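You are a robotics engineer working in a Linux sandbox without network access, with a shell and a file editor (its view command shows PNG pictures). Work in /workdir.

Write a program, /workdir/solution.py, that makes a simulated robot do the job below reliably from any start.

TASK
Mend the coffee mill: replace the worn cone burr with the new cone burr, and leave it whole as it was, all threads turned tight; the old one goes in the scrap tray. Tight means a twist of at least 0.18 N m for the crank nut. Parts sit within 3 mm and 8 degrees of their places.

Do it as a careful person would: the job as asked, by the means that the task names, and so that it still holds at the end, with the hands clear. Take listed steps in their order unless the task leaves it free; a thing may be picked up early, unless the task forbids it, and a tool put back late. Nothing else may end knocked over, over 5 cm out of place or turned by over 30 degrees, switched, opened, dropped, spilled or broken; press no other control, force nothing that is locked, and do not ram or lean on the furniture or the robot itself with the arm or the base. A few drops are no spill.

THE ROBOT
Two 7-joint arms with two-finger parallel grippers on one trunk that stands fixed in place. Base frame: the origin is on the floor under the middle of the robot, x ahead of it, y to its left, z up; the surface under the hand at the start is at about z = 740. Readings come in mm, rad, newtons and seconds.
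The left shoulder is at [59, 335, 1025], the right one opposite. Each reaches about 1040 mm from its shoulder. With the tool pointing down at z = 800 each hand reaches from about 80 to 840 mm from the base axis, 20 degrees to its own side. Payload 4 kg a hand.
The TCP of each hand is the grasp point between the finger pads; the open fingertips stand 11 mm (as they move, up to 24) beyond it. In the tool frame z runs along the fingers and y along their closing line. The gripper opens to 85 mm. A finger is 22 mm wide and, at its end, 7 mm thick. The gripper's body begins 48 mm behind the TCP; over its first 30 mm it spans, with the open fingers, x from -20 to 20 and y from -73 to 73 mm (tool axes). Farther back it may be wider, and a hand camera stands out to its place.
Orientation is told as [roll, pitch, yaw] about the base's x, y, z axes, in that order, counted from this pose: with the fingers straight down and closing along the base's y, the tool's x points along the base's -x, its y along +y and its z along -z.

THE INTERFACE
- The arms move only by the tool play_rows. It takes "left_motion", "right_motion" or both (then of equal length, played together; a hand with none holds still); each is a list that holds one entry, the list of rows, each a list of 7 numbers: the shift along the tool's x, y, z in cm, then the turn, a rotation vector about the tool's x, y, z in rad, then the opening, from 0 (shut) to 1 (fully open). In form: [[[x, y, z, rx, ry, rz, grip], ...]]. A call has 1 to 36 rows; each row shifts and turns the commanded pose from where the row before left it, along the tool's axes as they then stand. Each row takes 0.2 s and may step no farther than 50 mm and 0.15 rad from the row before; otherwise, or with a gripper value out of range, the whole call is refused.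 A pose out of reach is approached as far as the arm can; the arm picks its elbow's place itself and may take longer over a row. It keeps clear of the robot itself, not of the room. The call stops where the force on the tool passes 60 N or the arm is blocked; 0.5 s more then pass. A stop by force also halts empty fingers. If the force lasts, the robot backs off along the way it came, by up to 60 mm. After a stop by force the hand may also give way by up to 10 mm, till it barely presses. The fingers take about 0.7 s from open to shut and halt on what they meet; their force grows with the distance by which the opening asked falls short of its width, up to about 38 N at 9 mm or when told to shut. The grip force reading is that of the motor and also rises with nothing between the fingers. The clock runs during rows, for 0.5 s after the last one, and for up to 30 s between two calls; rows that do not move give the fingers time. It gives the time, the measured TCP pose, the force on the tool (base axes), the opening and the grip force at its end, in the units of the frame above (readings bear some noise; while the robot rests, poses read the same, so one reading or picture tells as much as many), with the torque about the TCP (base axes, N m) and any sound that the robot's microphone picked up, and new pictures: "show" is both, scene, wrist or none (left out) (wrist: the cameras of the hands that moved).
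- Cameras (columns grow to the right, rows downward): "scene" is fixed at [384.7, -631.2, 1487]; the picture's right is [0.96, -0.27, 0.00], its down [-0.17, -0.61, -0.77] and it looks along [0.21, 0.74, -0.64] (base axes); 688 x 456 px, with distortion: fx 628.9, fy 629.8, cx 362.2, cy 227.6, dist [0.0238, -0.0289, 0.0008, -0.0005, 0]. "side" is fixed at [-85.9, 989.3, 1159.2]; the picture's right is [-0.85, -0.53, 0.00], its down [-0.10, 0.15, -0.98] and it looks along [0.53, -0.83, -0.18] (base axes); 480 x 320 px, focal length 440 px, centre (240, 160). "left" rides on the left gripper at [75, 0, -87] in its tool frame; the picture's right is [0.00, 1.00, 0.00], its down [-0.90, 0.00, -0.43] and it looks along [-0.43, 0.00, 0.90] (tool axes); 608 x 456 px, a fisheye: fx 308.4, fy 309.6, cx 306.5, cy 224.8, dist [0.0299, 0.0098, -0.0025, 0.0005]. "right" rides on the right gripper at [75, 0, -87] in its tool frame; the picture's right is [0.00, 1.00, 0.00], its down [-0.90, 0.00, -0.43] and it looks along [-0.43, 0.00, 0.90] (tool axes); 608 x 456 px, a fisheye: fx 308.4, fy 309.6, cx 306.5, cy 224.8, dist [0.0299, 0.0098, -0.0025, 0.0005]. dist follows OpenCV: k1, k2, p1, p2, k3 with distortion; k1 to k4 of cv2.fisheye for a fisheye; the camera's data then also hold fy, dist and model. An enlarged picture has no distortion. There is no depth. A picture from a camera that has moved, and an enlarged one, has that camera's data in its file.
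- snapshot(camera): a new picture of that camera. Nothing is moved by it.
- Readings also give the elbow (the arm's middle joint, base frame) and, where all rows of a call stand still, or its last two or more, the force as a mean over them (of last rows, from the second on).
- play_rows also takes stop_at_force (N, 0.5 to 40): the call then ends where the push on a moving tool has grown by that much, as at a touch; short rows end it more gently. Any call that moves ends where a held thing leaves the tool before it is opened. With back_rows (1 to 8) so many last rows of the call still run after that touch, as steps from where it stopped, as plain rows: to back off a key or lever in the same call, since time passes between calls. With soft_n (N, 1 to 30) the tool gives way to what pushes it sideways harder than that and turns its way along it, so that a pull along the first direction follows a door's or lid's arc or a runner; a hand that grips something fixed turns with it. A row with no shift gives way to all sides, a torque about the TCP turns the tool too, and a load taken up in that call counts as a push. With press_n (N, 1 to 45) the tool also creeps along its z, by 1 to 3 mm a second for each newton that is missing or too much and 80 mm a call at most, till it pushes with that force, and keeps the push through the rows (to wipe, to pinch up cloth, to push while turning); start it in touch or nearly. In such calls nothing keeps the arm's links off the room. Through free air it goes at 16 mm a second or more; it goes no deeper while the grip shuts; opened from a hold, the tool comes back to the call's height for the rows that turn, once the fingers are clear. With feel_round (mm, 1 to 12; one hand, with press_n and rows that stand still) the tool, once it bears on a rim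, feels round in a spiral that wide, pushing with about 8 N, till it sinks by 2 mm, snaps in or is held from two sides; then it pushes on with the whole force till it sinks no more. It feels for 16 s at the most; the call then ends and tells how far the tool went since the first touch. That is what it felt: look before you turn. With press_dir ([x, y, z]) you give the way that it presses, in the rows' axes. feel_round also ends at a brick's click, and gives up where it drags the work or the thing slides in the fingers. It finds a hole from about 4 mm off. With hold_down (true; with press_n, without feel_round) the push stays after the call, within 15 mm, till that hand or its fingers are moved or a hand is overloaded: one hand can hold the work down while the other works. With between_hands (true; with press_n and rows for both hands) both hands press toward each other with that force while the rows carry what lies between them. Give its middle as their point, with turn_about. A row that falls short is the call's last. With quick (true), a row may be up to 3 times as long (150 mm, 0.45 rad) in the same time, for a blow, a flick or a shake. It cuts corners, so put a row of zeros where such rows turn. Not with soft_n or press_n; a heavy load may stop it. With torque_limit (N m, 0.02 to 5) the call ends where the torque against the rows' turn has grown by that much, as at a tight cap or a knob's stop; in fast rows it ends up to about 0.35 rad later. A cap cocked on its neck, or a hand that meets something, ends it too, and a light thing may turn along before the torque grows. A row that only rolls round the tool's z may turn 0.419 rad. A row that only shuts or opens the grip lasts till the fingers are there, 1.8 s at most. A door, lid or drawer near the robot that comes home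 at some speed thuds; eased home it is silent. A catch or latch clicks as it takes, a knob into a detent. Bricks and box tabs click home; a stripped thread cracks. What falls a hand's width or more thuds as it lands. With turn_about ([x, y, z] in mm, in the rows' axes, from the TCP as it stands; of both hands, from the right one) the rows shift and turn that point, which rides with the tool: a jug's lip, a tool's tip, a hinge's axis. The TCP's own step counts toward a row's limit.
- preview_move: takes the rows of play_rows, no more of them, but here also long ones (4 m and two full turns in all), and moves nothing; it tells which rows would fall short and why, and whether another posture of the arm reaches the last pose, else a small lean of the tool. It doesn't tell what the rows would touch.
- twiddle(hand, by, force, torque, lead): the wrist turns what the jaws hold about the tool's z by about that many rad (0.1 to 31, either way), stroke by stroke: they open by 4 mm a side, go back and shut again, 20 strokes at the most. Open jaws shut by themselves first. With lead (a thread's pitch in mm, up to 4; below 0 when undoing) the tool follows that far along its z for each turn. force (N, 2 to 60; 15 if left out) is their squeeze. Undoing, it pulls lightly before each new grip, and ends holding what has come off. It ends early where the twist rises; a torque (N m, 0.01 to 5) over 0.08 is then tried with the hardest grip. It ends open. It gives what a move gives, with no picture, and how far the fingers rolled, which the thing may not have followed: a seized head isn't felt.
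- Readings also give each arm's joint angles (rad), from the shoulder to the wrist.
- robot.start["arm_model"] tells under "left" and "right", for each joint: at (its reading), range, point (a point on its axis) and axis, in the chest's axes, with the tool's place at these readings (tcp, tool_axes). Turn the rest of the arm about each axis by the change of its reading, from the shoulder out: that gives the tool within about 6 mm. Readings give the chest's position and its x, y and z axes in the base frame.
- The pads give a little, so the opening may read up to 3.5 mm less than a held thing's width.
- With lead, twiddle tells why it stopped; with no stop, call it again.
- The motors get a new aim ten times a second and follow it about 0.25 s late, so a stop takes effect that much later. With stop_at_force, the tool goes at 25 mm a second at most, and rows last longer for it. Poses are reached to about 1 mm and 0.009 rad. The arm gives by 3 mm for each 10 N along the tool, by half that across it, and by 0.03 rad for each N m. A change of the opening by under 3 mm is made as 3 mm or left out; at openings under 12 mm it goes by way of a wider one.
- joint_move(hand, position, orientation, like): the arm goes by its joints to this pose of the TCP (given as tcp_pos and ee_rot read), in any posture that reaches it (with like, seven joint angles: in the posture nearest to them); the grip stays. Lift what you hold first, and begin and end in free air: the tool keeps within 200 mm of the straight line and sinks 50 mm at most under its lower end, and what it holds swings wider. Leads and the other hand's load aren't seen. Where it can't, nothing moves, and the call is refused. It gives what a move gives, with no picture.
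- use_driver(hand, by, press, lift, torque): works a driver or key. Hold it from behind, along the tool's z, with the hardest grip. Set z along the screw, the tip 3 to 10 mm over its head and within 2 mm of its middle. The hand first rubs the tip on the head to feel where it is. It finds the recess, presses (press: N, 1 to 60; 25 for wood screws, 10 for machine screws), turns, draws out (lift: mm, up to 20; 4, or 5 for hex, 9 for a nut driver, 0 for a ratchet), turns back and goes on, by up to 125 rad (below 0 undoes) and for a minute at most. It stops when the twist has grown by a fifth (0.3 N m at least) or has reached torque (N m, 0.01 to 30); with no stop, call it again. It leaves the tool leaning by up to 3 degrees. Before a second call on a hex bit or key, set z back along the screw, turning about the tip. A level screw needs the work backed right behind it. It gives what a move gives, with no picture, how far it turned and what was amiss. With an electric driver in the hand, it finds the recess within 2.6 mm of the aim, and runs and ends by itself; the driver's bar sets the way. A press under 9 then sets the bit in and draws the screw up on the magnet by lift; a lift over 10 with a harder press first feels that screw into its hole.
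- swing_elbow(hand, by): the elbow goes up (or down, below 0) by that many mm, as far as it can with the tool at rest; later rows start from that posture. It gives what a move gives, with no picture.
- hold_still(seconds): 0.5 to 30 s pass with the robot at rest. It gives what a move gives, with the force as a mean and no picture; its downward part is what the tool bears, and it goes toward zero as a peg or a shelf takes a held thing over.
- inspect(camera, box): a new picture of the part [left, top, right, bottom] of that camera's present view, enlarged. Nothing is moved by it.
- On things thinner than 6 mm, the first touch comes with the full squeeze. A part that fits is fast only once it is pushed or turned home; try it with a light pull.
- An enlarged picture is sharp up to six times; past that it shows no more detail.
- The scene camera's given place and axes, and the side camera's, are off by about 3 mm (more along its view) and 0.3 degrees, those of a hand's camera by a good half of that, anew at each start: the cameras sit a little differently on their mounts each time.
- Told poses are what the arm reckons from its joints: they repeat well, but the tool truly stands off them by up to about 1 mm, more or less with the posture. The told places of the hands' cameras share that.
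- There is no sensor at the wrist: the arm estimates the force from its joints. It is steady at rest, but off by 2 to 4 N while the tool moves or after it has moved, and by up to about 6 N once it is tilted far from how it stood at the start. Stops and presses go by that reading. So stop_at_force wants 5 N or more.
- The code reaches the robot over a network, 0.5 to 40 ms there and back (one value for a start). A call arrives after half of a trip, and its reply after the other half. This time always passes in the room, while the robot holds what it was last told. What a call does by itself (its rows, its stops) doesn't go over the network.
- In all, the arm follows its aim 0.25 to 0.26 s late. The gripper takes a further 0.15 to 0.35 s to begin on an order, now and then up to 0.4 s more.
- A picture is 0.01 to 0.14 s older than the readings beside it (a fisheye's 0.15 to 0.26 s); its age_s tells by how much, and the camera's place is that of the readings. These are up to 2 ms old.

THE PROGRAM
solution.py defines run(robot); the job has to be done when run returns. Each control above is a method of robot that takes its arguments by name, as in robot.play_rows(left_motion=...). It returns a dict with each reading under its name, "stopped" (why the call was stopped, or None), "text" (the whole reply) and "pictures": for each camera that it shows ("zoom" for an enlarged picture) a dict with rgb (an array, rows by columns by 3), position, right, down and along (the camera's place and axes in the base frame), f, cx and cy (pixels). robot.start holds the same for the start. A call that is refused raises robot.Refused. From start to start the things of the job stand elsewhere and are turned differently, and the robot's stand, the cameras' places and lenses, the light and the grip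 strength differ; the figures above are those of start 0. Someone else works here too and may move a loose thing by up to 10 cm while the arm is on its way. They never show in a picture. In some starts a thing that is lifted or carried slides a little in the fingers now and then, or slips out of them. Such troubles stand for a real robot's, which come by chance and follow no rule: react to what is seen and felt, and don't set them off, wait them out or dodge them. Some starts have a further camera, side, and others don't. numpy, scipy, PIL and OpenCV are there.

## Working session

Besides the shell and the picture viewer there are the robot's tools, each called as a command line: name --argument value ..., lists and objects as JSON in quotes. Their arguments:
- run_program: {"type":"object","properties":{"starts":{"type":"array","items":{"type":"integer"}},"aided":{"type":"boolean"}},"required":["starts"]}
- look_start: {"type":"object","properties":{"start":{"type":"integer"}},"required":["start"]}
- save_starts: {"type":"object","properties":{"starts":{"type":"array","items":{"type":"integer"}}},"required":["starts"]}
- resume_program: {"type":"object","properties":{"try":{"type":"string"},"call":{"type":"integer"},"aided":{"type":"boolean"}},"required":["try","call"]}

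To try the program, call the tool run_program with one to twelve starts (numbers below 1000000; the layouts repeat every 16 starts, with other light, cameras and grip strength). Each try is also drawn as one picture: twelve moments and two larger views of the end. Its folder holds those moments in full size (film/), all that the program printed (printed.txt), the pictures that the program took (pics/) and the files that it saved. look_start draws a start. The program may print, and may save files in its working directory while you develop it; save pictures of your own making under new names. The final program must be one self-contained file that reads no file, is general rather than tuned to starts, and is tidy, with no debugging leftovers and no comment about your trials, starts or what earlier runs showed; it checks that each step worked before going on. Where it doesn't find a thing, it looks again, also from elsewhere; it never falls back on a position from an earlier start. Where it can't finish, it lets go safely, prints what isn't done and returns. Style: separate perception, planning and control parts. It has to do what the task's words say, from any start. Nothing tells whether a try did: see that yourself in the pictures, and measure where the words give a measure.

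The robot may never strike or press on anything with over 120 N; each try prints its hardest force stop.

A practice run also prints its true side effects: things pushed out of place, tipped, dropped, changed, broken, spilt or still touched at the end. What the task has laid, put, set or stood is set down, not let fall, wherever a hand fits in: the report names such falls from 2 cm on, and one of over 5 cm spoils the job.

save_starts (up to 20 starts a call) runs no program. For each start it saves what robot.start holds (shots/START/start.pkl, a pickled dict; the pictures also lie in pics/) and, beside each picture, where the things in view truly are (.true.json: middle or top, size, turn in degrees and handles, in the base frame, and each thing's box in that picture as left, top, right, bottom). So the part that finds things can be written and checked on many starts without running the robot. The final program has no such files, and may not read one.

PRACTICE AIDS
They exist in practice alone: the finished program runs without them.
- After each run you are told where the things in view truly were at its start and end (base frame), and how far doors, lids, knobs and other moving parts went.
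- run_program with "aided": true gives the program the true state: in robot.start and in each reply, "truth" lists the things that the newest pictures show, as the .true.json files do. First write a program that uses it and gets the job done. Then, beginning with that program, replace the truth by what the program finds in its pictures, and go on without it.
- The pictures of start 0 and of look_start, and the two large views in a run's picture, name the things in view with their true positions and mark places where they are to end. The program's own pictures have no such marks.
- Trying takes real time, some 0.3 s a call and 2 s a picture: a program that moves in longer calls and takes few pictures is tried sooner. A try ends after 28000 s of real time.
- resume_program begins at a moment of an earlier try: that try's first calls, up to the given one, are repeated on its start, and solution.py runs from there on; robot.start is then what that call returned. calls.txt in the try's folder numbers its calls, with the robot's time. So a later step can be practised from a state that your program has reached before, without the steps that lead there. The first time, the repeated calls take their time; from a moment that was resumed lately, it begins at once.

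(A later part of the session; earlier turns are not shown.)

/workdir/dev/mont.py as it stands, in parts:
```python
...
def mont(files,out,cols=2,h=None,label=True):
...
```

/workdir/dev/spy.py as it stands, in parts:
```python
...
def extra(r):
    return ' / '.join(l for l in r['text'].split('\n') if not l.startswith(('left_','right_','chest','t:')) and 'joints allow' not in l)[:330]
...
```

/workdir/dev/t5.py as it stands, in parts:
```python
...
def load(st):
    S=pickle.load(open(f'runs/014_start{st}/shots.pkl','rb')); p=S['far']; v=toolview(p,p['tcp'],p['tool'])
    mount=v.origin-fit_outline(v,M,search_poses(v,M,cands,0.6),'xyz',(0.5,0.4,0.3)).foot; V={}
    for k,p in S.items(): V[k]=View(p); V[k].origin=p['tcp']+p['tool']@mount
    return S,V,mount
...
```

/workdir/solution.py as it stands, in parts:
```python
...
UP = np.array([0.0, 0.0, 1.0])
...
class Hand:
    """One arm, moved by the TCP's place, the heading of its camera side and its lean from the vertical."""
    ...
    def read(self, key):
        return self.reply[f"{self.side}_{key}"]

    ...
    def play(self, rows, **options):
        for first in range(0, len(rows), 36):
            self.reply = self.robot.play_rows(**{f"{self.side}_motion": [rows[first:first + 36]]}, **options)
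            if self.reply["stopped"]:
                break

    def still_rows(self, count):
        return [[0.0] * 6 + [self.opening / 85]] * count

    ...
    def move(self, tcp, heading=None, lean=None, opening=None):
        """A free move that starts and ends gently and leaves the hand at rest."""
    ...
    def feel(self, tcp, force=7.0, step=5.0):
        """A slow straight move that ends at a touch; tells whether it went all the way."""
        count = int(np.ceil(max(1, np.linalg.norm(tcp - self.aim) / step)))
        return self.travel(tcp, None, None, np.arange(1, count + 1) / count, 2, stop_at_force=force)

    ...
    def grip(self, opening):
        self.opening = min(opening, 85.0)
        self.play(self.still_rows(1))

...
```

resume_program --try "runs/015_start0" --call 36 --aided true

```text
start 0: the program ran to its end; ended at 429 s after 18 calls; force stops 0; side effects: none; picture: runs/016_start0/film.png
truly, at the start (base frame, mm): coffee mill middle [678.0, 29.0, 822.0], turned -72.0 degrees; cone burr middle [634.0, -106.0, 760.0], turned 164.0 degrees; ring burr middle [678.0, 29.0, 820.0], turned -72.0 degrees; mill hopper middle [678.0, 29.0, 855.0], turned -72.0 degrees; mill crank middle [691.0, -11.0, 903.0], turned -72.0 degrees; crank nut middle [678.0, 29.0, 903.0], turned -72.0 degrees; worn cone burr middle [678.0, 29.0, 826.0], turned -72.0 degrees; scrap tray top [516.0, 54.0, 744.0], turned -90.0 degrees; valve needle middle [611.0, 231.0, 798.0], turned -90.0 degrees; tower shelf middle [421.0, 324.0, 760.0], turned -90.0 degrees; upper post middle [611.0, 278.0, 811.0], turned -90.0 degrees; piston seal middle [531.0, -221.0, 744.0], turned -90.0 degrees; dome nut middle [341.0, 284.0, 749.0], turned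 -90.0 degrees; tower shelf middle [511.0, 324.0, 760.0], turned -90.0 degrees; upper post middle [611.0, 324.0, 811.0], turned -90.0 degrees; shelf rest middle [466.0, 324.0, 747.0], turned -90.0 degrees
truly, at the end (base frame, mm): coffee mill middle [678.0, 29.0, 822.0], turned -72.0 degrees; cone burr middle [634.0, -106.0, 760.0], turned 164.0 degrees; ring burr middle [678.0, 28.0, 820.0], turned -72.0 degrees; mill hopper middle [678.0, 28.0, 855.0], turned -72.0 degrees; mill crank middle [691.0, -13.0, 898.0], turned -72.0 degrees; crank nut middle [678.0, 29.0, 911.0], turned 92.0 degrees; worn cone burr middle [678.0, 28.0, 826.0], turned -72.0 degrees; scrap tray top [516.0, 54.0, 744.0], turned -90.0 degrees; valve needle middle [611.0, 231.0, 798.0], turned -90.0 degrees; scrap tray middle [516.0, 54.0, 750.0], turned -90.0 degrees; mill leaflet middle [892.0, -66.0, 873.0], turned -90.0 degrees; upper post middle [611.0, 278.0, 811.0], turned -90.0 degrees; piston middle [716.0, -221.0, 804.0], turned -90.0 degrees; spacer ring middle [621.0, -221.0, 744.0], turned -90.0 degrees; upper post middle [611.0, 324.0, 811.0], turned -90.0 degrees; peg board middle [611.0, 324.0, 757.0], turned -90.0 degrees
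[678.2, 28.7, 922.1] [0.005, -0.002, 2.595] [1.8, -0.3, 0.0] 38.4 (895.0, -77.0, 0) (740.0, -72.0, 0) fingers rolled: -6.196 / strokes: 4
[678.6, 28.2, 923.5] [0.01, -0.003, 2.52] [2.0, -0.6, -1.0] 38.4 (896.0, -81.0, 0) (740.0, -72.0, 0) fingers rolled: -6.196 / strokes: 4
[678.1, 28.8, 925.0] [0.018, -0.009, 2.433] [0.3, 0.5, 0.9] 38.4 (898.0, -85.0, 0) (740.0, -72.0, 0) fingers rolled: -6.196 / strokes: 4
[678.9, 28.4, 926.2] [0.023, -0.018, 2.347] [2.4, -0.9, 0.5] 38.4 (899.0, -90.0, 0) (740.0, -72.0, 0) fingers rolled: -6.196 / strokes: 4
[678.8, 28.0, 927.4] [-0.019, 0.009, -0.878] [2.0, -0.4, -0.3] 38.4 (900.0, -95.0, 0) (740.0, -72.0, 0) fingers rolled: -6.196 / strokes: 3
[678.2, 28.6, 928.7] [-0.014, 0.003, -0.961] [1.5, -0.9, -0.3] 38.4 (901.0, -100.0, 0) (740.0, -72.0, 0) fingers rolled: -6.196 / strokes: 3
[678.4, 28.3, 930.3] [-0.01, 0.003, -0.953] [2.4, -1.5, -1.4] 39.0 (901.0, 92.0, 0) (740.0, -72.0, 0) fingers rolled: -6.196 / strokes: 5
[677.6, 29.3, 931.2] [-0.012, 0.005, -0.85] [1.3, -1.1, -0.7] 39.7 (901.0, 92.0, 0) (740.0, -72.0, 0) fingers rolled: -6.196 / strokes: 4
[678.3, 28.3, 932.2] [-0.012, 0.002, -0.846] [1.3, -1.2, -0.1] 38.7 (901.0, 92.0, 0) (740.0, -72.0, 0) fingers rolled: -6.196 / strokes: 4
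```

```bash
cd /workdir; tail -2 runs/016_start0/calls.txt; cat > dev/x1.py <<'E'

def run(robot):
    h=Hand(robot,'left'); h.opening=42
    def st(tag):
        T={t['name']:t for t in robot.snapshot(camera='left')['truth']}
        print(tag,h.read('tcp_pos'),h.read('ee_rot'),h.read('wrist_force'),h.read('opening'),*[(T[n]['foot_top_z'][0],T[n]['yaw'],T[n]['tilt']) for n in('crank nut','coffee mill')],extra(h.reply)[:90])
    h.move(np.array([678,28.8,928.5]),h.heading,0.0); h.grip(0); st('grip')
    for k in range(5):
        h.feel(h.aim+UP*2,20.,1.); st('up')
E
cat src/[a-g]_*.py dev/spy.py dev/x1.py > solution.py
```

```text
53 428.9 s twiddle
54 429.0 s snapshot
```

resume_program --try "runs/016_start0" --call 54 --aided true

```text
start 0: the program ran to its end; ended at 439 s after 13 calls; force stops 0; side effects: cm nut is still touched; picture: runs/017_start0/film.png
truly, at the start (base frame, mm): coffee mill middle [678.0, 29.0, 822.0], turned -72.0 degrees; cone burr middle [634.0, -106.0, 760.0], turned 164.0 degrees; ring burr middle [678.0, 29.0, 820.0], turned -72.0 degrees; mill hopper middle [678.0, 29.0, 855.0], turned -72.0 degrees; mill crank middle [691.0, -11.0, 903.0], turned -72.0 degrees; crank nut middle [678.0, 29.0, 903.0], turned -72.0 degrees; worn cone burr middle [678.0, 29.0, 826.0], turned -72.0 degrees; scrap tray top [516.0, 54.0, 744.0], turned -90.0 degrees; valve needle middle [611.0, 231.0, 798.0], turned -90.0 degrees; tower shelf middle [421.0, 324.0, 760.0], turned -90.0 degrees; upper post middle [611.0, 278.0, 811.0], turned -90.0 degrees; piston seal middle [531.0, -221.0, 744.0], turned -90.0 degrees; dome nut middle [341.0, 284.0, 749.0], turned -90.0 degrees; tower shelf middle [511.0, 324.0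, 760.0], turned -90.0 degrees; upper post middle [611.0, 324.0, 811.0], turned -90.0 degrees; shelf rest middle [466.0, 324.0, 747.0], turned -90.0 degrees
truly, at the end (base frame, mm): coffee mill middle [678.0, 29.0, 822.0], turned -72.0 degrees; cone burr middle [634.0, -106.0, 760.0], turned 164.0 degrees; ring burr middle [678.0, 28.0, 820.0], turned -72.0 degrees; mill hopper middle [678.0, 28.0, 855.0], turned -72.0 degrees; mill crank middle [691.0, -13.0, 898.0], turned -72.0 degrees; crank nut middle [678.0, 28.0, 920.0], turned 92.0 degrees; worn cone burr middle [678.0, 28.0, 826.0], turned -72.0 degrees; scrap tray top [516.0, 54.0, 744.0], turned -90.0 degrees; valve needle middle [611.0, 231.0, 798.0], turned -90.0 degrees; scrap tray middle [516.0, 54.0, 750.0], turned -90.0 degrees; mill leaflet middle [892.0, -66.0, 873.0], turned -90.0 degrees; upper post middle [611.0, 278.0, 811.0], turned -90.0 degrees; piston middle [716.0, -221.0, 804.0], turned -90.0 degrees; spacer ring middle [621.0, -221.0, 744.0], turned -90.0 degrees; upper post middle [611.0, 324.0, 811.0], turned -90.0 degrees; peg board middle [611.0, 324.0, 757.0], turned -90.0 degrees
grip [677.7, 28.9, 929.0] [0.0, -0.002, -0.847] [0.3, -0.8, -1.1] 25.6 (901.0, 92.0, 0) (740.0, -72.0, 0) 
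up [677.7, 28.9, 929.0] [0.0, -0.002, -0.847] [1.0, -0.6, -3.7] 25.6 (901.0, 92.0, 0) (740.0, -72.0, 0) 
up [678.4, 28.8, 932.5] [0.0, -0.002, -0.847] [0.8, 0.5, -1.2] 25.6 (905.0, 92.0, 0) (740.0, -72.0, 0) 
up [678.1, 28.6, 934.4] [0.0, -0.002, -0.847] [1.2, 0.0, -1.5] 25.6 (907.0, 92.0, 0) (740.0, -72.0, 0) 
up [678.2, 28.7, 936.4] [0.0, -0.002, -0.847] [0.9, 0.4, -2.1] 25.6 (909.0, 92.0, 0) (740.0, -72.0, 0) 
up [678.4, 28.7, 938.1] [-0.005, 0.005, -0.846] [0.7, -0.6, -2.0] 25.6 (911.0, 92.0, 0) (740.0, -72.0, 0)
```

```bash
cd /workdir; cat > dev/pv.py <<'E'
import sys,glob
sys.path.insert(0,'/workdir/dev'); from mont import mont
run=sys.argv[1]; fs=[]
for a in sys.argv[2:]:
    if '_' in a: run=a; continue
    fs+=glob.glob(f'/workdir/runs/{run}/pics/{int(a):03d}_*.png')
mont(fs,'/workdir/dev/m1.png',min(len(fs),4),400)
E
python3 dev/pv.py 015_start1 38 51 63
```

```text
Traceback (most recent call last):
  File "/workdir/dev/pv.py", line 7, in <module>
    mont(fs,'/workdir/dev/m1.png',min(len(fs),4),400)
    ~~~~^^^^^^^^^^^^^^^^^^^^^^^^^^^^^^^^^^^^^^^^^^^^^
  File "/workdir/dev/mont.py", line 6, in mont
    W=max(i.width for i in ims);H=max(i.height for i in ims)
ValueError: max() iterable argument is empty
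```

View /workdir/dev/m1.png

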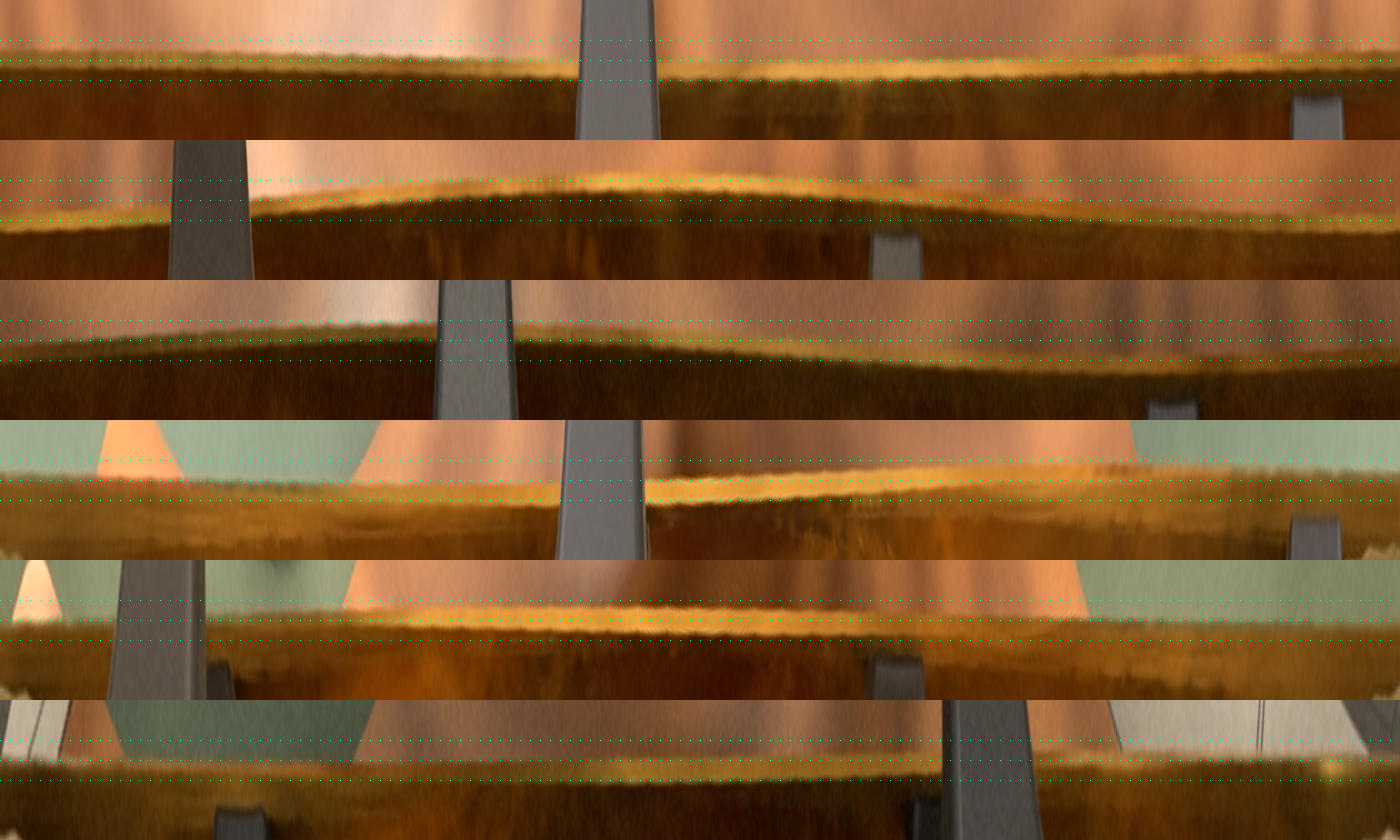

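```bash
cd /workdir; ls runs/015_start1/pics | tr '\n' ' '; ls runs/015_start1 | tr '\n' ' '
```

```text
000_left.json 000_left.png 000_right.json 000_right.png 000_scene.json 000_scene.png 000_side.json 000_side.png 005_left.json 005_left.png 007_left.json 007_left.png 016_right.json 016_right.png 020_zoom.json 020_zoom.png 022_right.json 022_right.png 025_right.json 025_right.png 026_zoom.json 026_zoom.png 027_zoom.json 027_zoom.png 029_right.json 029_right.png 033_zoom.json 033_zoom.png 037_zoom.json 037_zoom.png 050_zoom.json 050_zoom.png 058_zoom.json 058_zoom.png 061_right.json 061_right.png 064_zoom.json 064_zoom.png 066_zoom.json 066_zoom.png 077_zoom.json 077_zoom.png calls.txt cam004.pkl cam006.pkl cam012.pkl cam015.pkl cam017.pkl cam019.pkl cam020.pkl cam021.pkl cam023.pkl cam026.pkl cam029.pkl cam038.pkl cam045.pkl cam048.pkl cam051.pkl cam053.pkl cam063.pkl film film.png log.txt pics printed.txt solution.py 
```

```bash
cd /workdir; df -h . | tail -1; cat > dev/pv.py <<'E'
import sys,glob,pickle,numpy as np
from PIL import Image
sys.path.insert(0,'/workdir/dev'); from mont import mont
def files(run):
    cams=sorted(glob.glob(f'/workdir/runs/{run}/cam*.pkl')); pics=sorted(glob.glob(f'/workdir/runs/{run}/pics/*.png'),key=lambda f:int(f.split('/')[-1].split('_')[0]))[-len(cams):]
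    return {int(c.split('cam')[-1][:-4]):(c,p) for c,p in zip(cams,pics)}
def pic(run,n):
    c,p=files(run)[n]; return dict(pickle.load(open(c,'rb')),rgb=np.array(Image.open(p).convert('RGB')))
if __name__=='__main__':
    fs=[]
    for a in sys.argv[1:]:
        if '_' in a: run=a; continue
        fs.append(files(run)[int(a)][1])
    mont(fs,'/workdir/dev/m1.png',min(len(fs),4),400)
E
python3 dev/pv.py 015_start1 38 51 63
```

```text
/dev/vda        252G  2.0G   80G   3% /
```

View /workdir/dev/m1.png

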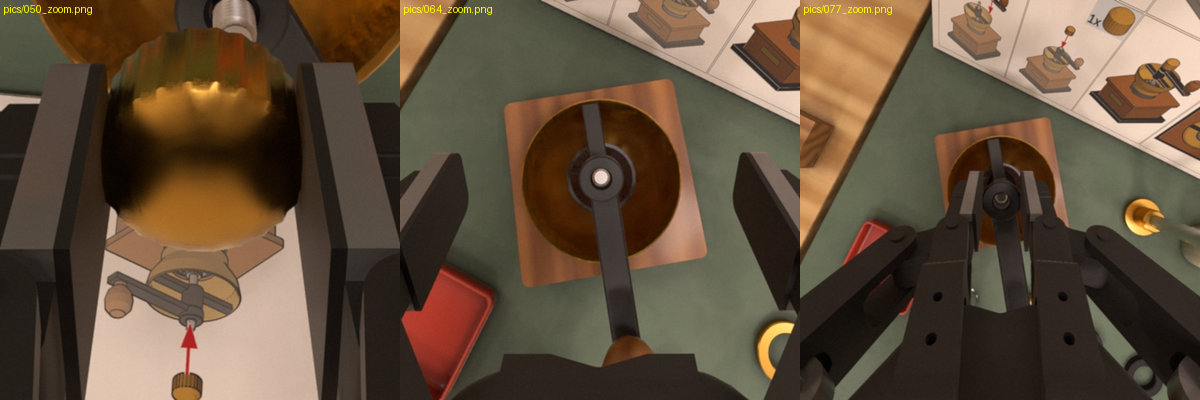

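```bash
cd /workdir; cat > dev/x1.py <<'E'

def run(robot):
    h=Hand(robot,'left'); h.opening=0
    def st(tag):
        T={t['name']:t for t in robot.snapshot(camera='left')['truth']}
        print(tag,h.read('tcp_pos'),h.read('wrist_force'),h.read('opening'),*[(T[n]['foot_top_z'][0],T[n]['tilt']) for n in('crank nut','coffee mill')],extra(h.reply)[:190])
    p=h.tcp; h.play(h.still_rows(3)); st('rest')
    h.feel(p+UP*9,7.,1.5); st('pull 7'); h.move(p)
    h.feel(p+UP*9,25.,1.5); st('pull 25'); h.move(p); st('back')
E
cat src/[a-g]_*.py dev/spy.py dev/x1.py > solution.py
```

```text
(no output)
```

resume_program --try "runs/015_start0" --call 36 --aided true

```text
start 0: the program ran to its end; ended at 63 s after 9 calls; force stops 0; side effects: cm nut is still touched; picture: runs/018_start0/film.png
truly, at the start (base frame, mm): coffee mill middle [678.0, 29.0, 822.0], turned -72.0 degrees; cone burr middle [634.0, -106.0, 760.0], turned 164.0 degrees; ring burr middle [678.0, 29.0, 820.0], turned -72.0 degrees; mill hopper middle [678.0, 29.0, 855.0], turned -72.0 degrees; mill crank middle [691.0, -11.0, 903.0], turned -72.0 degrees; crank nut middle [678.0, 29.0, 903.0], turned -72.0 degrees; worn cone burr middle [678.0, 29.0, 826.0], turned -72.0 degrees; scrap tray top [516.0, 54.0, 744.0], turned -90.0 degrees; valve needle middle [611.0, 231.0, 798.0], turned -90.0 degrees; tower shelf middle [421.0, 324.0, 760.0], turned -90.0 degrees; upper post middle [611.0, 278.0, 811.0], turned -90.0 degrees; piston seal middle [531.0, -221.0, 744.0], turned -90.0 degrees; dome nut middle [341.0, 284.0, 749.0], turned -90.0 degrees; tower shelf middle [511.0, 324.0, 760.0], turned -90.0 degrees; upper post middle [611.0, 324.0, 811.0], turned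 -90.0 degrees; shelf rest middle [466.0, 324.0, 747.0], turned -90.0 degrees
truly, at the end (base frame, mm): coffee mill middle [678.0, 29.0, 822.0], turned -72.0 degrees; cone burr middle [634.0, -106.0, 760.0], turned 164.0 degrees; ring burr middle [678.0, 29.0, 820.0], turned -72.0 degrees; mill hopper middle [678.0, 29.0, 855.0], turned -72.0 degrees; mill crank middle [691.0, -11.0, 903.0], turned -72.0 degrees; crank nut middle [678.0, 29.0, 903.0], turned -72.0 degrees; worn cone burr middle [678.0, 29.0, 826.0], turned -72.0 degrees; scrap tray top [516.0, 54.0, 744.0], turned -90.0 degrees; scrap tray middle [516.0, 54.0, 750.0], turned -90.0 degrees; valve needle middle [611.0, 231.0, 798.0], turned -90.0 degrees; mill leaflet middle [892.0, -66.0, 873.0], turned -90.0 degrees; upper post middle [611.0, 278.0, 811.0], turned -90.0 degrees; piston middle [716.0, -221.0, 804.0], turned -90.0 degrees; spacer ring middle [621.0, -221.0, 744.0], turned -90.0 degrees; peg board middle [611.0, 324.0, 757.0], turned -90.0 degrees; upper post middle [611.0, 324.0, 811.0], turned -90.0 degrees
rest [677.9, 28.7, 920.7] [0.8, -3.7, 0.0] 25.3 (894.0, 0) (740.0, 0) 
pull 7 [677.9, 28.7, 920.7] [1.0, -2.7, -0.2] 25.3 (894.0, 0) (740.0, 0) stopped in row 5 (left hand): the force on the tool changed by as much as was asked; the commanded pose now lies on the row's line, as far along as the tool got
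pull 25 [678.0, 28.6, 920.8] [2.1, -4.2, -11.7] 25.3 (894.0, 0) (740.0, 0) 
back [678.0, 28.6, 920.7] [2.2, -4.4, -11.9] 25.3 (894.0, 0) (740.0, 0)
```

```bash
cd /workdir && wc -l src/* dev/spy.py && cat src/a_geometry.py src/b_edges.py
```

```text
   43 src/a_geometry.py
  169 src/b_edges.py
   61 src/c_parts.py
  101 src/d_perception.py
   92 src/e_planning.py
  114 src/f_control.py
  357 src/g_job.py
   34 dev/spy.py
  971 total
import copy
import itertools
from dataclasses import dataclass, replace

import cv2
import numpy as np
from scipy.optimize import least_squares
from scipy.spatial.transform import Rotation

UP = np.array([0.0, 0.0, 1.0])


def wrap(angle, period=2 * np.pi):
    return (angle + period / 2) % period - period / 2


def direction(azimuth):
    return np.array([np.cos(azimuth), np.sin(azimuth), 0.0])


def azimuth_of(vector):
    return float(np.arctan2(vector[1], vector[0]))


def at_height(point, z):
    return np.array([point[0], point[1], z], float)


def level_distance(a, b):
    return float(np.hypot(a[0] - b[0], a[1] - b[1]))


def turn(vector):
    return Rotation.from_rotvec(vector).as_matrix()


def tool_axes(heading, lean):
    return turn(UP * heading) @ turn([0.0, -lean, 0.0]) @ np.diag([1.0, -1.0, -1.0])


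def fingertip(width):
    return 57.15 * np.sqrt(1 - ((width / 2 - 4.6) / 57.15) ** 2) - 33.0


class Pose:
    """Where a part stands: the middle of its foot, its turn about the vertical, its tilt (a rotation vector)."""

    def __init__(self, foot, yaw=0.0, tilt=(0.0, 0.0, 0.0), quality=0.0):
        self.foot, self.yaw, self.tilt = np.array(foot, float), yaw, np.array(tilt, float)
        self.quality = quality

    @property
    def axes(self):
        return turn(self.tilt) @ turn(UP * self.yaw)


class Outline:
    """The edges of a part: circles (radius, height) and straight lines (two ends).

    A silhouette is matched to the outermost edge near it, any other outline to the strongest."""

    def __init__(self, circles=(), lines=(), silhouette=False):
        self.circles, self.silhouette = circles, silhouette
        points, tangents = [], []
        angles = np.linspace(0, 2 * np.pi, 120, endpoint=False)
        outward = np.stack([np.cos(angles), np.sin(angles), 0 * angles], -1)
        for radius, height in circles:
            points.append(outward * radius + UP * height)
            tangents.append(np.cross(UP, outward))
        for first, last in lines:
            along = np.subtract(last, first)
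            points.append(np.linspace(first, last, 40))
            tangents.append(np.tile(along / np.linalg.norm(along), (40, 1)))
        self.points, self.tangents = np.concatenate(points), np.concatenate(tangents)

    def placed(self, pose):
        axes = pose.axes
        return pose.foot + self.points @ axes.T, self.tangents @ axes.T


class View:
    """A picture with its camera model."""

    def __init__(self, picture):
        self.rgb = picture["rgb"].astype(np.float32)
        self.smooth = cv2.GaussianBlur(self.rgb, (0, 0), 1.0)
        self.axes = np.array([picture["right"], picture["down"], picture["along"]], float)
        self.origin = np.array(picture["position"], float)
        self.focal = np.array([picture["f"], picture.get("fy", picture["f"])])
        self.middle = np.array([picture["cx"], picture["cy"]])
        self.fisheye = picture["dist"] if picture.get("model") == "fisheye" else None

    def in_frame(self, origin, axes):
        view = copy.copy(self)
        view.origin, view.axes = axes.T @ (self.origin - origin), self.axes @ axes
        return view

    def project(self, points):
        local = (np.asarray(points, float) - self.origin) @ self.axes.T
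        if self.fisheye is None:
            return local[..., :2] / local[..., 2:] * self.focal + self.middle
        radius = np.maximum(np.hypot(local[..., 0], local[..., 1]), 1e-9)
        angle = np.arctan2(radius, local[..., 2])
        bent = angle * np.polyval([*self.fisheye[::-1], 1.0], angle ** 2)
        return local[..., :2] * (bent / radius)[..., None] * self.focal + self.middle

    def pixel_size(self, point):
        return np.linalg.norm(point - self.origin) / self.focal[0]

    def sample(self, points, image=None, border=cv2.BORDER_REPLICATE):
        """The colours at a two-dimensional array of points."""
        pixels = self.project(points).astype(np.float32)
        image = self.smooth if image is None else image
        return cv2.remap(image, pixels[..., 0], pixels[..., 1], cv2.INTER_LINEAR, borderMode=border)

    def plan(self, centre, cells, cell):
        """A level plane through centre, 2 * cells + 1 cells wide; columns run along x, rows along y."""
        blur = 0.4 * cell / self.pixel_size(centre)
        image = cv2.GaussianBlur(self.rgb, (0, 0), blur) if blur > 0.5 else self.rgb
        return self.sample(level_grid(centre, cells, cell), image)


def level_grid(centre, cells, cell):
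    steps = np.arange(-cells, cells + 1) * cell
    return np.stack(np.broadcast_arrays(centre[0] + steps[None, :], centre[1] + steps[:, None], centre[2]), -1)


def edge_directions(image, faint=3.0):
    """Each pixel's edge direction as a doubled-angle vector, about 1 long on a clear edge."""
    image = cv2.GaussianBlur(image, (0, 0), 0.8)
    gx, gy = cv2.Sobel(image, cv2.CV_32F, 1, 0) / 8, cv2.Sobel(image, cv2.CV_32F, 0, 1) / 8
    xx, yy, xy = (gx * gx).sum(-1), (gy * gy).sum(-1), (gx * gy).sum(-1)
    return np.stack([xx - yy, 2 * xy], -1) / (xx + yy + faint ** 2)[..., None]


def search_level(view, outline, centre, reach, cell, yaws=(0.0,), count=1):
    """The best poses of an upright part whose foot is level with centre and within reach of it."""
    span = int(round(reach / cell))
    half = int(np.linalg.norm(outline.points[:, :2], axis=1).max() / cell) + 3
    layers = {height: edge_directions(view.plan(centre + UP * height, half + span, cell))
              for height in np.unique(outline.points[:, 2])}
    scores = np.zeros((len(yaws), 2 * span + 1, 2 * span + 1))
    for score, yaw in zip(scores, yaws):
        points, tangents = outline.placed(Pose((0, 0, 0), yaw))
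        columns, rows = np.round(points[:, :2].T / cell).astype(int) + half
        doubled = 2 * np.arctan2(tangents[:, 1], tangents[:, 0])
        wanted = -np.stack([np.cos(doubled), np.sin(doubled)], -1) / len(points)
        for height, edges in layers.items():
            pattern, mine = np.zeros((2 * half + 1, 2 * half + 1, 2), np.float32), outline.points[:, 2] == height
            np.add.at(pattern, (rows[mine], columns[mine]), wanted[mine])
            score += cv2.matchTemplate(edges, cv2.GaussianBlur(pattern, (0, 0), 0.55), cv2.TM_CCORR)
    grid, found = level_grid(centre, span, cell), []
    for _ in range(count):
        layer, row, column = np.unravel_index(scores.argmax(), scores.shape)
        found.append(Pose(grid[row, column], float(yaws[layer]), quality=float(scores.max())))
        scores[:, np.linalg.norm(grid - grid[row, column], axis=-1) < 8 * cell] = -1
    return found


def search_poses(view, outline, poses, slack):
    """The one of poses at which the outline lies best on the picture's edges, give or take slack mm."""
    points, tangents = (np.array(item) for item in zip(*(outline.placed(pose) for pose in poses)))
    pixels = max(slack / view.pixel_size(points.mean((0, 1))), 1.0)
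    edges = edge_directions(cv2.GaussianBlur(view.rgb, (0, 0), 0.6 * pixels), 3.0 / pixels)
    run = view.project(points + 0.1 * tangents) - view.project(points)
    doubled = 2 * np.arctan2(run[..., 1], run[..., 0])
    seen = view.sample(points, edges, cv2.BORDER_CONSTANT)
    scores = -(seen[..., 0] * np.cos(doubled) + seen[..., 1] * np.sin(doubled)).mean(1)
    best = poses[int(scores.argmax())]
    return Pose(best.foot, best.yaw, best.tilt, float(scores.max()))


def fit_outline(view, outline, pose, free="xy", windows=(0.9, 0.45, 0.3)):
    """Lays the outline onto the picture's edges. free names what may change: x, y, z, w (yaw), a and b (tilt).

    The quality is the share of the outline that lies on an edge."""
    chosen = ["xyzwab".index(letter) for letter in free]
    state = np.array([*pose.foot, pose.yaw, *pose.tilt[:2]])
    scale = max(1.0, view.pixel_size(pose.foot) / 0.2)

    def pose_of(values):
        state[chosen] = values
        return Pose(state[:3], state[3], (state[4], state[5], 0.0))

    def misses(values, rays):
        points, tangents = outline.placed(pose_of(values))
        across = np.cross(rays, tangents)
        return ((points - view.origin) * across).sum(-1) / np.linalg.norm(across, axis=-1) / scale

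    for window in windows:
        pose = pose_of(state[chosen])
        points, tangents = outline.placed(pose)
        normals = np.cross(tangents, view.origin - points)
        normals /= np.linalg.norm(normals, axis=-1, keepdims=True)
        steps = np.linspace(-window, window, 25) * scale
        profiles = view.sample(points[:, None] + normals[:, None] * steps[None, :, None])
        slopes = np.linalg.norm(np.gradient(profiles, steps, axis=1), axis=-1)
        peaks = slopes.argmax(1)
        if outline.silhouette:
            crests = (slopes > np.roll(slopes, 1, 1)) & (slopes >= np.roll(slopes, -1, 1))
            peaks = (np.arange(len(steps)) * (crests & (slopes > 0.3 * slopes.max(1, keepdims=True)))).argmax(1)
        clear = (peaks > 0) & (peaks < len(steps) - 1) & (slopes.max(1) * view.pixel_size(pose.foot) > 1.5)
        if clear.sum() < 12:
            return pose
        rays = points + normals * steps[peaks][:, None] - view.origin
        result = least_squares(lambda values: misses(values, rays)[clear], state[chosen],
                               loss="cauchy", f_scale=window / 4, x_scale=np.array([1, 1, 1, 0.03, 0.03, 0.03])[chosen])
        state[chosen] = result.x
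    pose = pose_of(state[chosen])
    pose.quality = float((np.abs(result.fun) < 0.15).sum() / len(points))
    return pose
```

```bash
cd /workdir && cat src/c_parts.py src/d_perception.py
```

```text
def rectangle(half_x, half_y, height, corner=8.0):
    a, b = half_x - corner, half_y - corner
    return [((half_x, -b, height), (half_x, b, height)), ((a, half_y, height), (-a, half_y, height)),
            ((-half_x, b, height), (-half_x, -b, height)), ((-a, -half_y, height), (a, -half_y, height))]


def strip(first, last, half_width, height):
    return [((first, -half_width, height), (last, -half_width, height)),
            ((last, half_width, height), (first, half_width, height))]


BENCH = 740.0
SHAFT_TOP = 164.0
LEAN = 0.66


@dataclass(frozen=True)
class Part:
    name: str
    outline: Outline
    seat: float
    width: float
    grip: float
    radius: float
    height: float
    lean: float = LEAN
    bar: Outline = None
    period: float = 0.0
    middle: float = 0.0


CONE_TOP = Outline([(4.33, 40), (7.0, 40)])
NUT = Part("crank nut", Outline([(12.7, 14.5)]), seat=154, width=26, grip=3.5, radius=13, height=19, lean=0.0)
CRANK = Part("crank", Outline([(5.38, 10), (10.24, 10), (11, 9.3)]), seat=144, width=22, grip=2, radius=55,
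             height=38, bar=Outline(lines=strip(16, 62, 7.0, 8), silhouette=True), period=2 * np.pi, middle=41)
HOPPER = Part("hopper", Outline([(5.88, 58), (9.24, 58), (10, 57.3), (45, 40)]), seat=86, width=20, grip=42.5,
              radius=45, height=58, period=np.pi,
              bar=Outline(lines=strip(14, 41, 5.0, 38) + strip(-41, -14, 5.0, 38), silhouette=True))
RING = Part("ring burr", Outline([(20.02, 28), (26.9, 28), (27.9, 27.2)]), seat=66, width=56, grip=16,
            radius=28, height=28)
WORN = Part("worn cone burr", CONE_TOP, seat=66, width=16, grip=28, radius=17, height=40)
NEW = replace(WORN, name="new cone burr")

SHAFT = Outline([(3.02, SHAFT_TOP), (3.98, SHAFT_TOP - 1)])
PLATE = Outline(lines=rectangle(62.1, 62.1, 75), silhouette=True)
MILL_WITH_HOPPER = Outline([(45, 126)], rectangle(62.1, 62.1, 75), silhouette=True)
MILL_BARE = Outline([(30, 75)], rectangle(62.1, 62.1, 75), silhouette=True)
TRAY = Outline(lines=rectangle(50, 42.5, 20))
TRAY_FLOOR = 4.0
OPEN_PADS = Outline(lines=[((x0, side * y0, z0), (x1, side * y1, z1)) for side in (1, -1)
                           for x0, y0, z0, x1, y1, z1 in [(-11, 43.05, -24, -11, 43.05, 5),
                                                          (-7, 42.6, 10.65, 5, 42.6, 10.65),
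                                                          (11, 44.6, -24, 11, 44.6, 5),
                                                          (11, 49.8, -24, 11, 49.8, -2),
                                                          (11, 45.3, -26, 11, 49.0, -26)]])


class Setback(Exception):
    """A step did not work."""


class Eye:
    """The camera on a hand."""

    def __init__(self, hand):
        self.hand, self.lens = hand, None

    def calibrate(self):
        """Finds where the camera sits on the hand from how the fully open pads appear."""
        picture = self.hand.robot.snapshot(camera=self.hand.side)["pictures"][self.hand.side]
        self.lens = View(picture).in_frame(self.hand.tcp, self.hand.axes)
        shifts = [Pose(shift) for shift in itertools.product(np.arange(-7.0, 7.1), repeat=3)]
        pads = search_poses(self.lens, OPEN_PADS, shifts, 0.6)
        pads = fit_outline(self.lens, OPEN_PADS, pads, "xyz", (0.5, 0.4, 0.3))
        note("calibrate", pads.foot, pads.quality)
        if pads.quality > 0.7:
            self.lens.origin = self.lens.origin - pads.foot
        return pads.quality > 0.7

    def placed(self, picture):
        view = View(picture)
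        view.origin = self.hand.tcp + self.hand.axes @ self.lens.origin
        return view

    def overview(self):
        return self.placed(self.hand.robot.snapshot(camera=self.hand.side)["pictures"][self.hand.side])

    def close_up(self, point, radius):
        local = self.hand.axes.T @ (point - self.hand.tcp)
        size = np.array(self.lens.rgb.shape[1::-1])
        half = np.clip(radius / self.lens.pixel_size(local), 50, size.min() / 2 - 1)
        middle = np.clip(self.lens.project(local), half, size - half)
        box = [int(value) for value in (*(middle - half), *(middle + half))]
        return self.placed(self.hand.robot.inspect(camera=self.hand.side, box=box)["pictures"]["zoom"])


def is_rusty(view, pose):
    points, _ = Outline([(5.7, 40)]).placed(pose)
    red, green, _ = np.median(view.sample(points[None])[0], axis=0)
    return red > 1.45 * green


def measure_turn(view, part, pose, expected=None):
    """The pose with the yaw at which the part's arm or bar lies."""
    yaws = np.arange(0, part.period, 0.015) if expected is None else expected + np.arange(-0.5, 0.5, 0.015)
    found = search_poses(view, part.bar, [Pose(pose.foot, yaw, pose.tilt) for yaw in yaws], 0.6)
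    fitted = fit_outline(view, part.bar, found, "w", (0.9, 0.6))
    note("turn", part.name, np.degrees(fitted.yaw), found.quality, fitted.quality)
    return Pose(pose.foot, fitted.yaw, pose.tilt, found.quality)


def measure_part(view, part, expected, reach, free="xy"):
    """The pose of an upright part within reach of the expected one, or None."""
    cell = max(0.5 if part is NUT else 0.25, view.pixel_size(expected.foot))
    found = search_level(view, part.outline, expected.foot, reach, cell)[0]
    windows = (1.0, 0.8) if part is NUT else (0.45, 0.3)
    pose = fit_outline(view, part.outline, Pose(found.foot, expected.yaw), free, windows)
    note("measure", part.name, pose.foot, found.quality, pose.quality)
    if found.quality < 0.4 or pose.quality < (0.2 if part is NUT else 0.5):
        return None
    if part.outline is CONE_TOP and is_rusty(view, pose) != (part is WORN):
        return None
    return pose


def measure_shaft(view, expected, reach=10.0):
    """The foot of the mill from the tip of its shaft, or None."""
    found = search_level(view, SHAFT, expected, reach, 0.2)[0]
    pose = fit_outline(view, SHAFT, found, "xy", (0.4, 0.25))
    note("shaft", pose.foot, found.quality, pose.quality)
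    return pose.foot if pose.quality > 0.55 else None


def measure_mill(view, outline, expected, reach):
    """The pose of the mill seen from straight above, or None."""
    found = search_level(view, outline, expected, reach, 1.0, np.radians(np.arange(0, 90, 1.5)))[0]
    pose = fit_outline(view, outline, found, "xyzw", (1.5, 1.0, 0.5))
    note("mill", pose.foot, np.degrees(pose.yaw), found.quality, pose.quality)
    return pose if found.quality > 0.5 and pose.quality > 0.35 else None


def find_tray(view, centre, reach):
    """The pose of the red tray within reach of centre, or None."""
    for pose in search_level(view, TRAY, centre, reach, 2.0, np.radians(np.arange(0, 180, 4)), count=3):
        red, green, _ = np.median(view.plan(pose.foot + UP * TRAY_FLOOR, 8, 4.0), axis=(0, 1))
        note("tray", pose.foot, pose.quality, red / green)
        if pose.quality > 0.7 and red > 1.5 * green:
            return pose
    return None


def bare_bench(view, centre, cells, cell):
    """Which cells of the plan view show the bare working surface, taken to have the commonest colour."""
    image = cv2.GaussianBlur(view.sample(level_grid(centre, cells, cell), border=cv2.BORDER_CONSTANT), (0, 0), 0.7)
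    brightness = image.sum(-1) + 1.0
    hue = image / brightness[..., None]
    inner = (slice(cells // 2, -cells // 2),) * 2
    alike = np.linalg.norm(hue - np.median(hue[inner], axis=(0, 1)), axis=-1) < 0.035
    ratio = brightness / np.median(brightness[alike]) if alike.any() else brightness
    return alike & (ratio > 0.45) & (ratio < 1.6)
```

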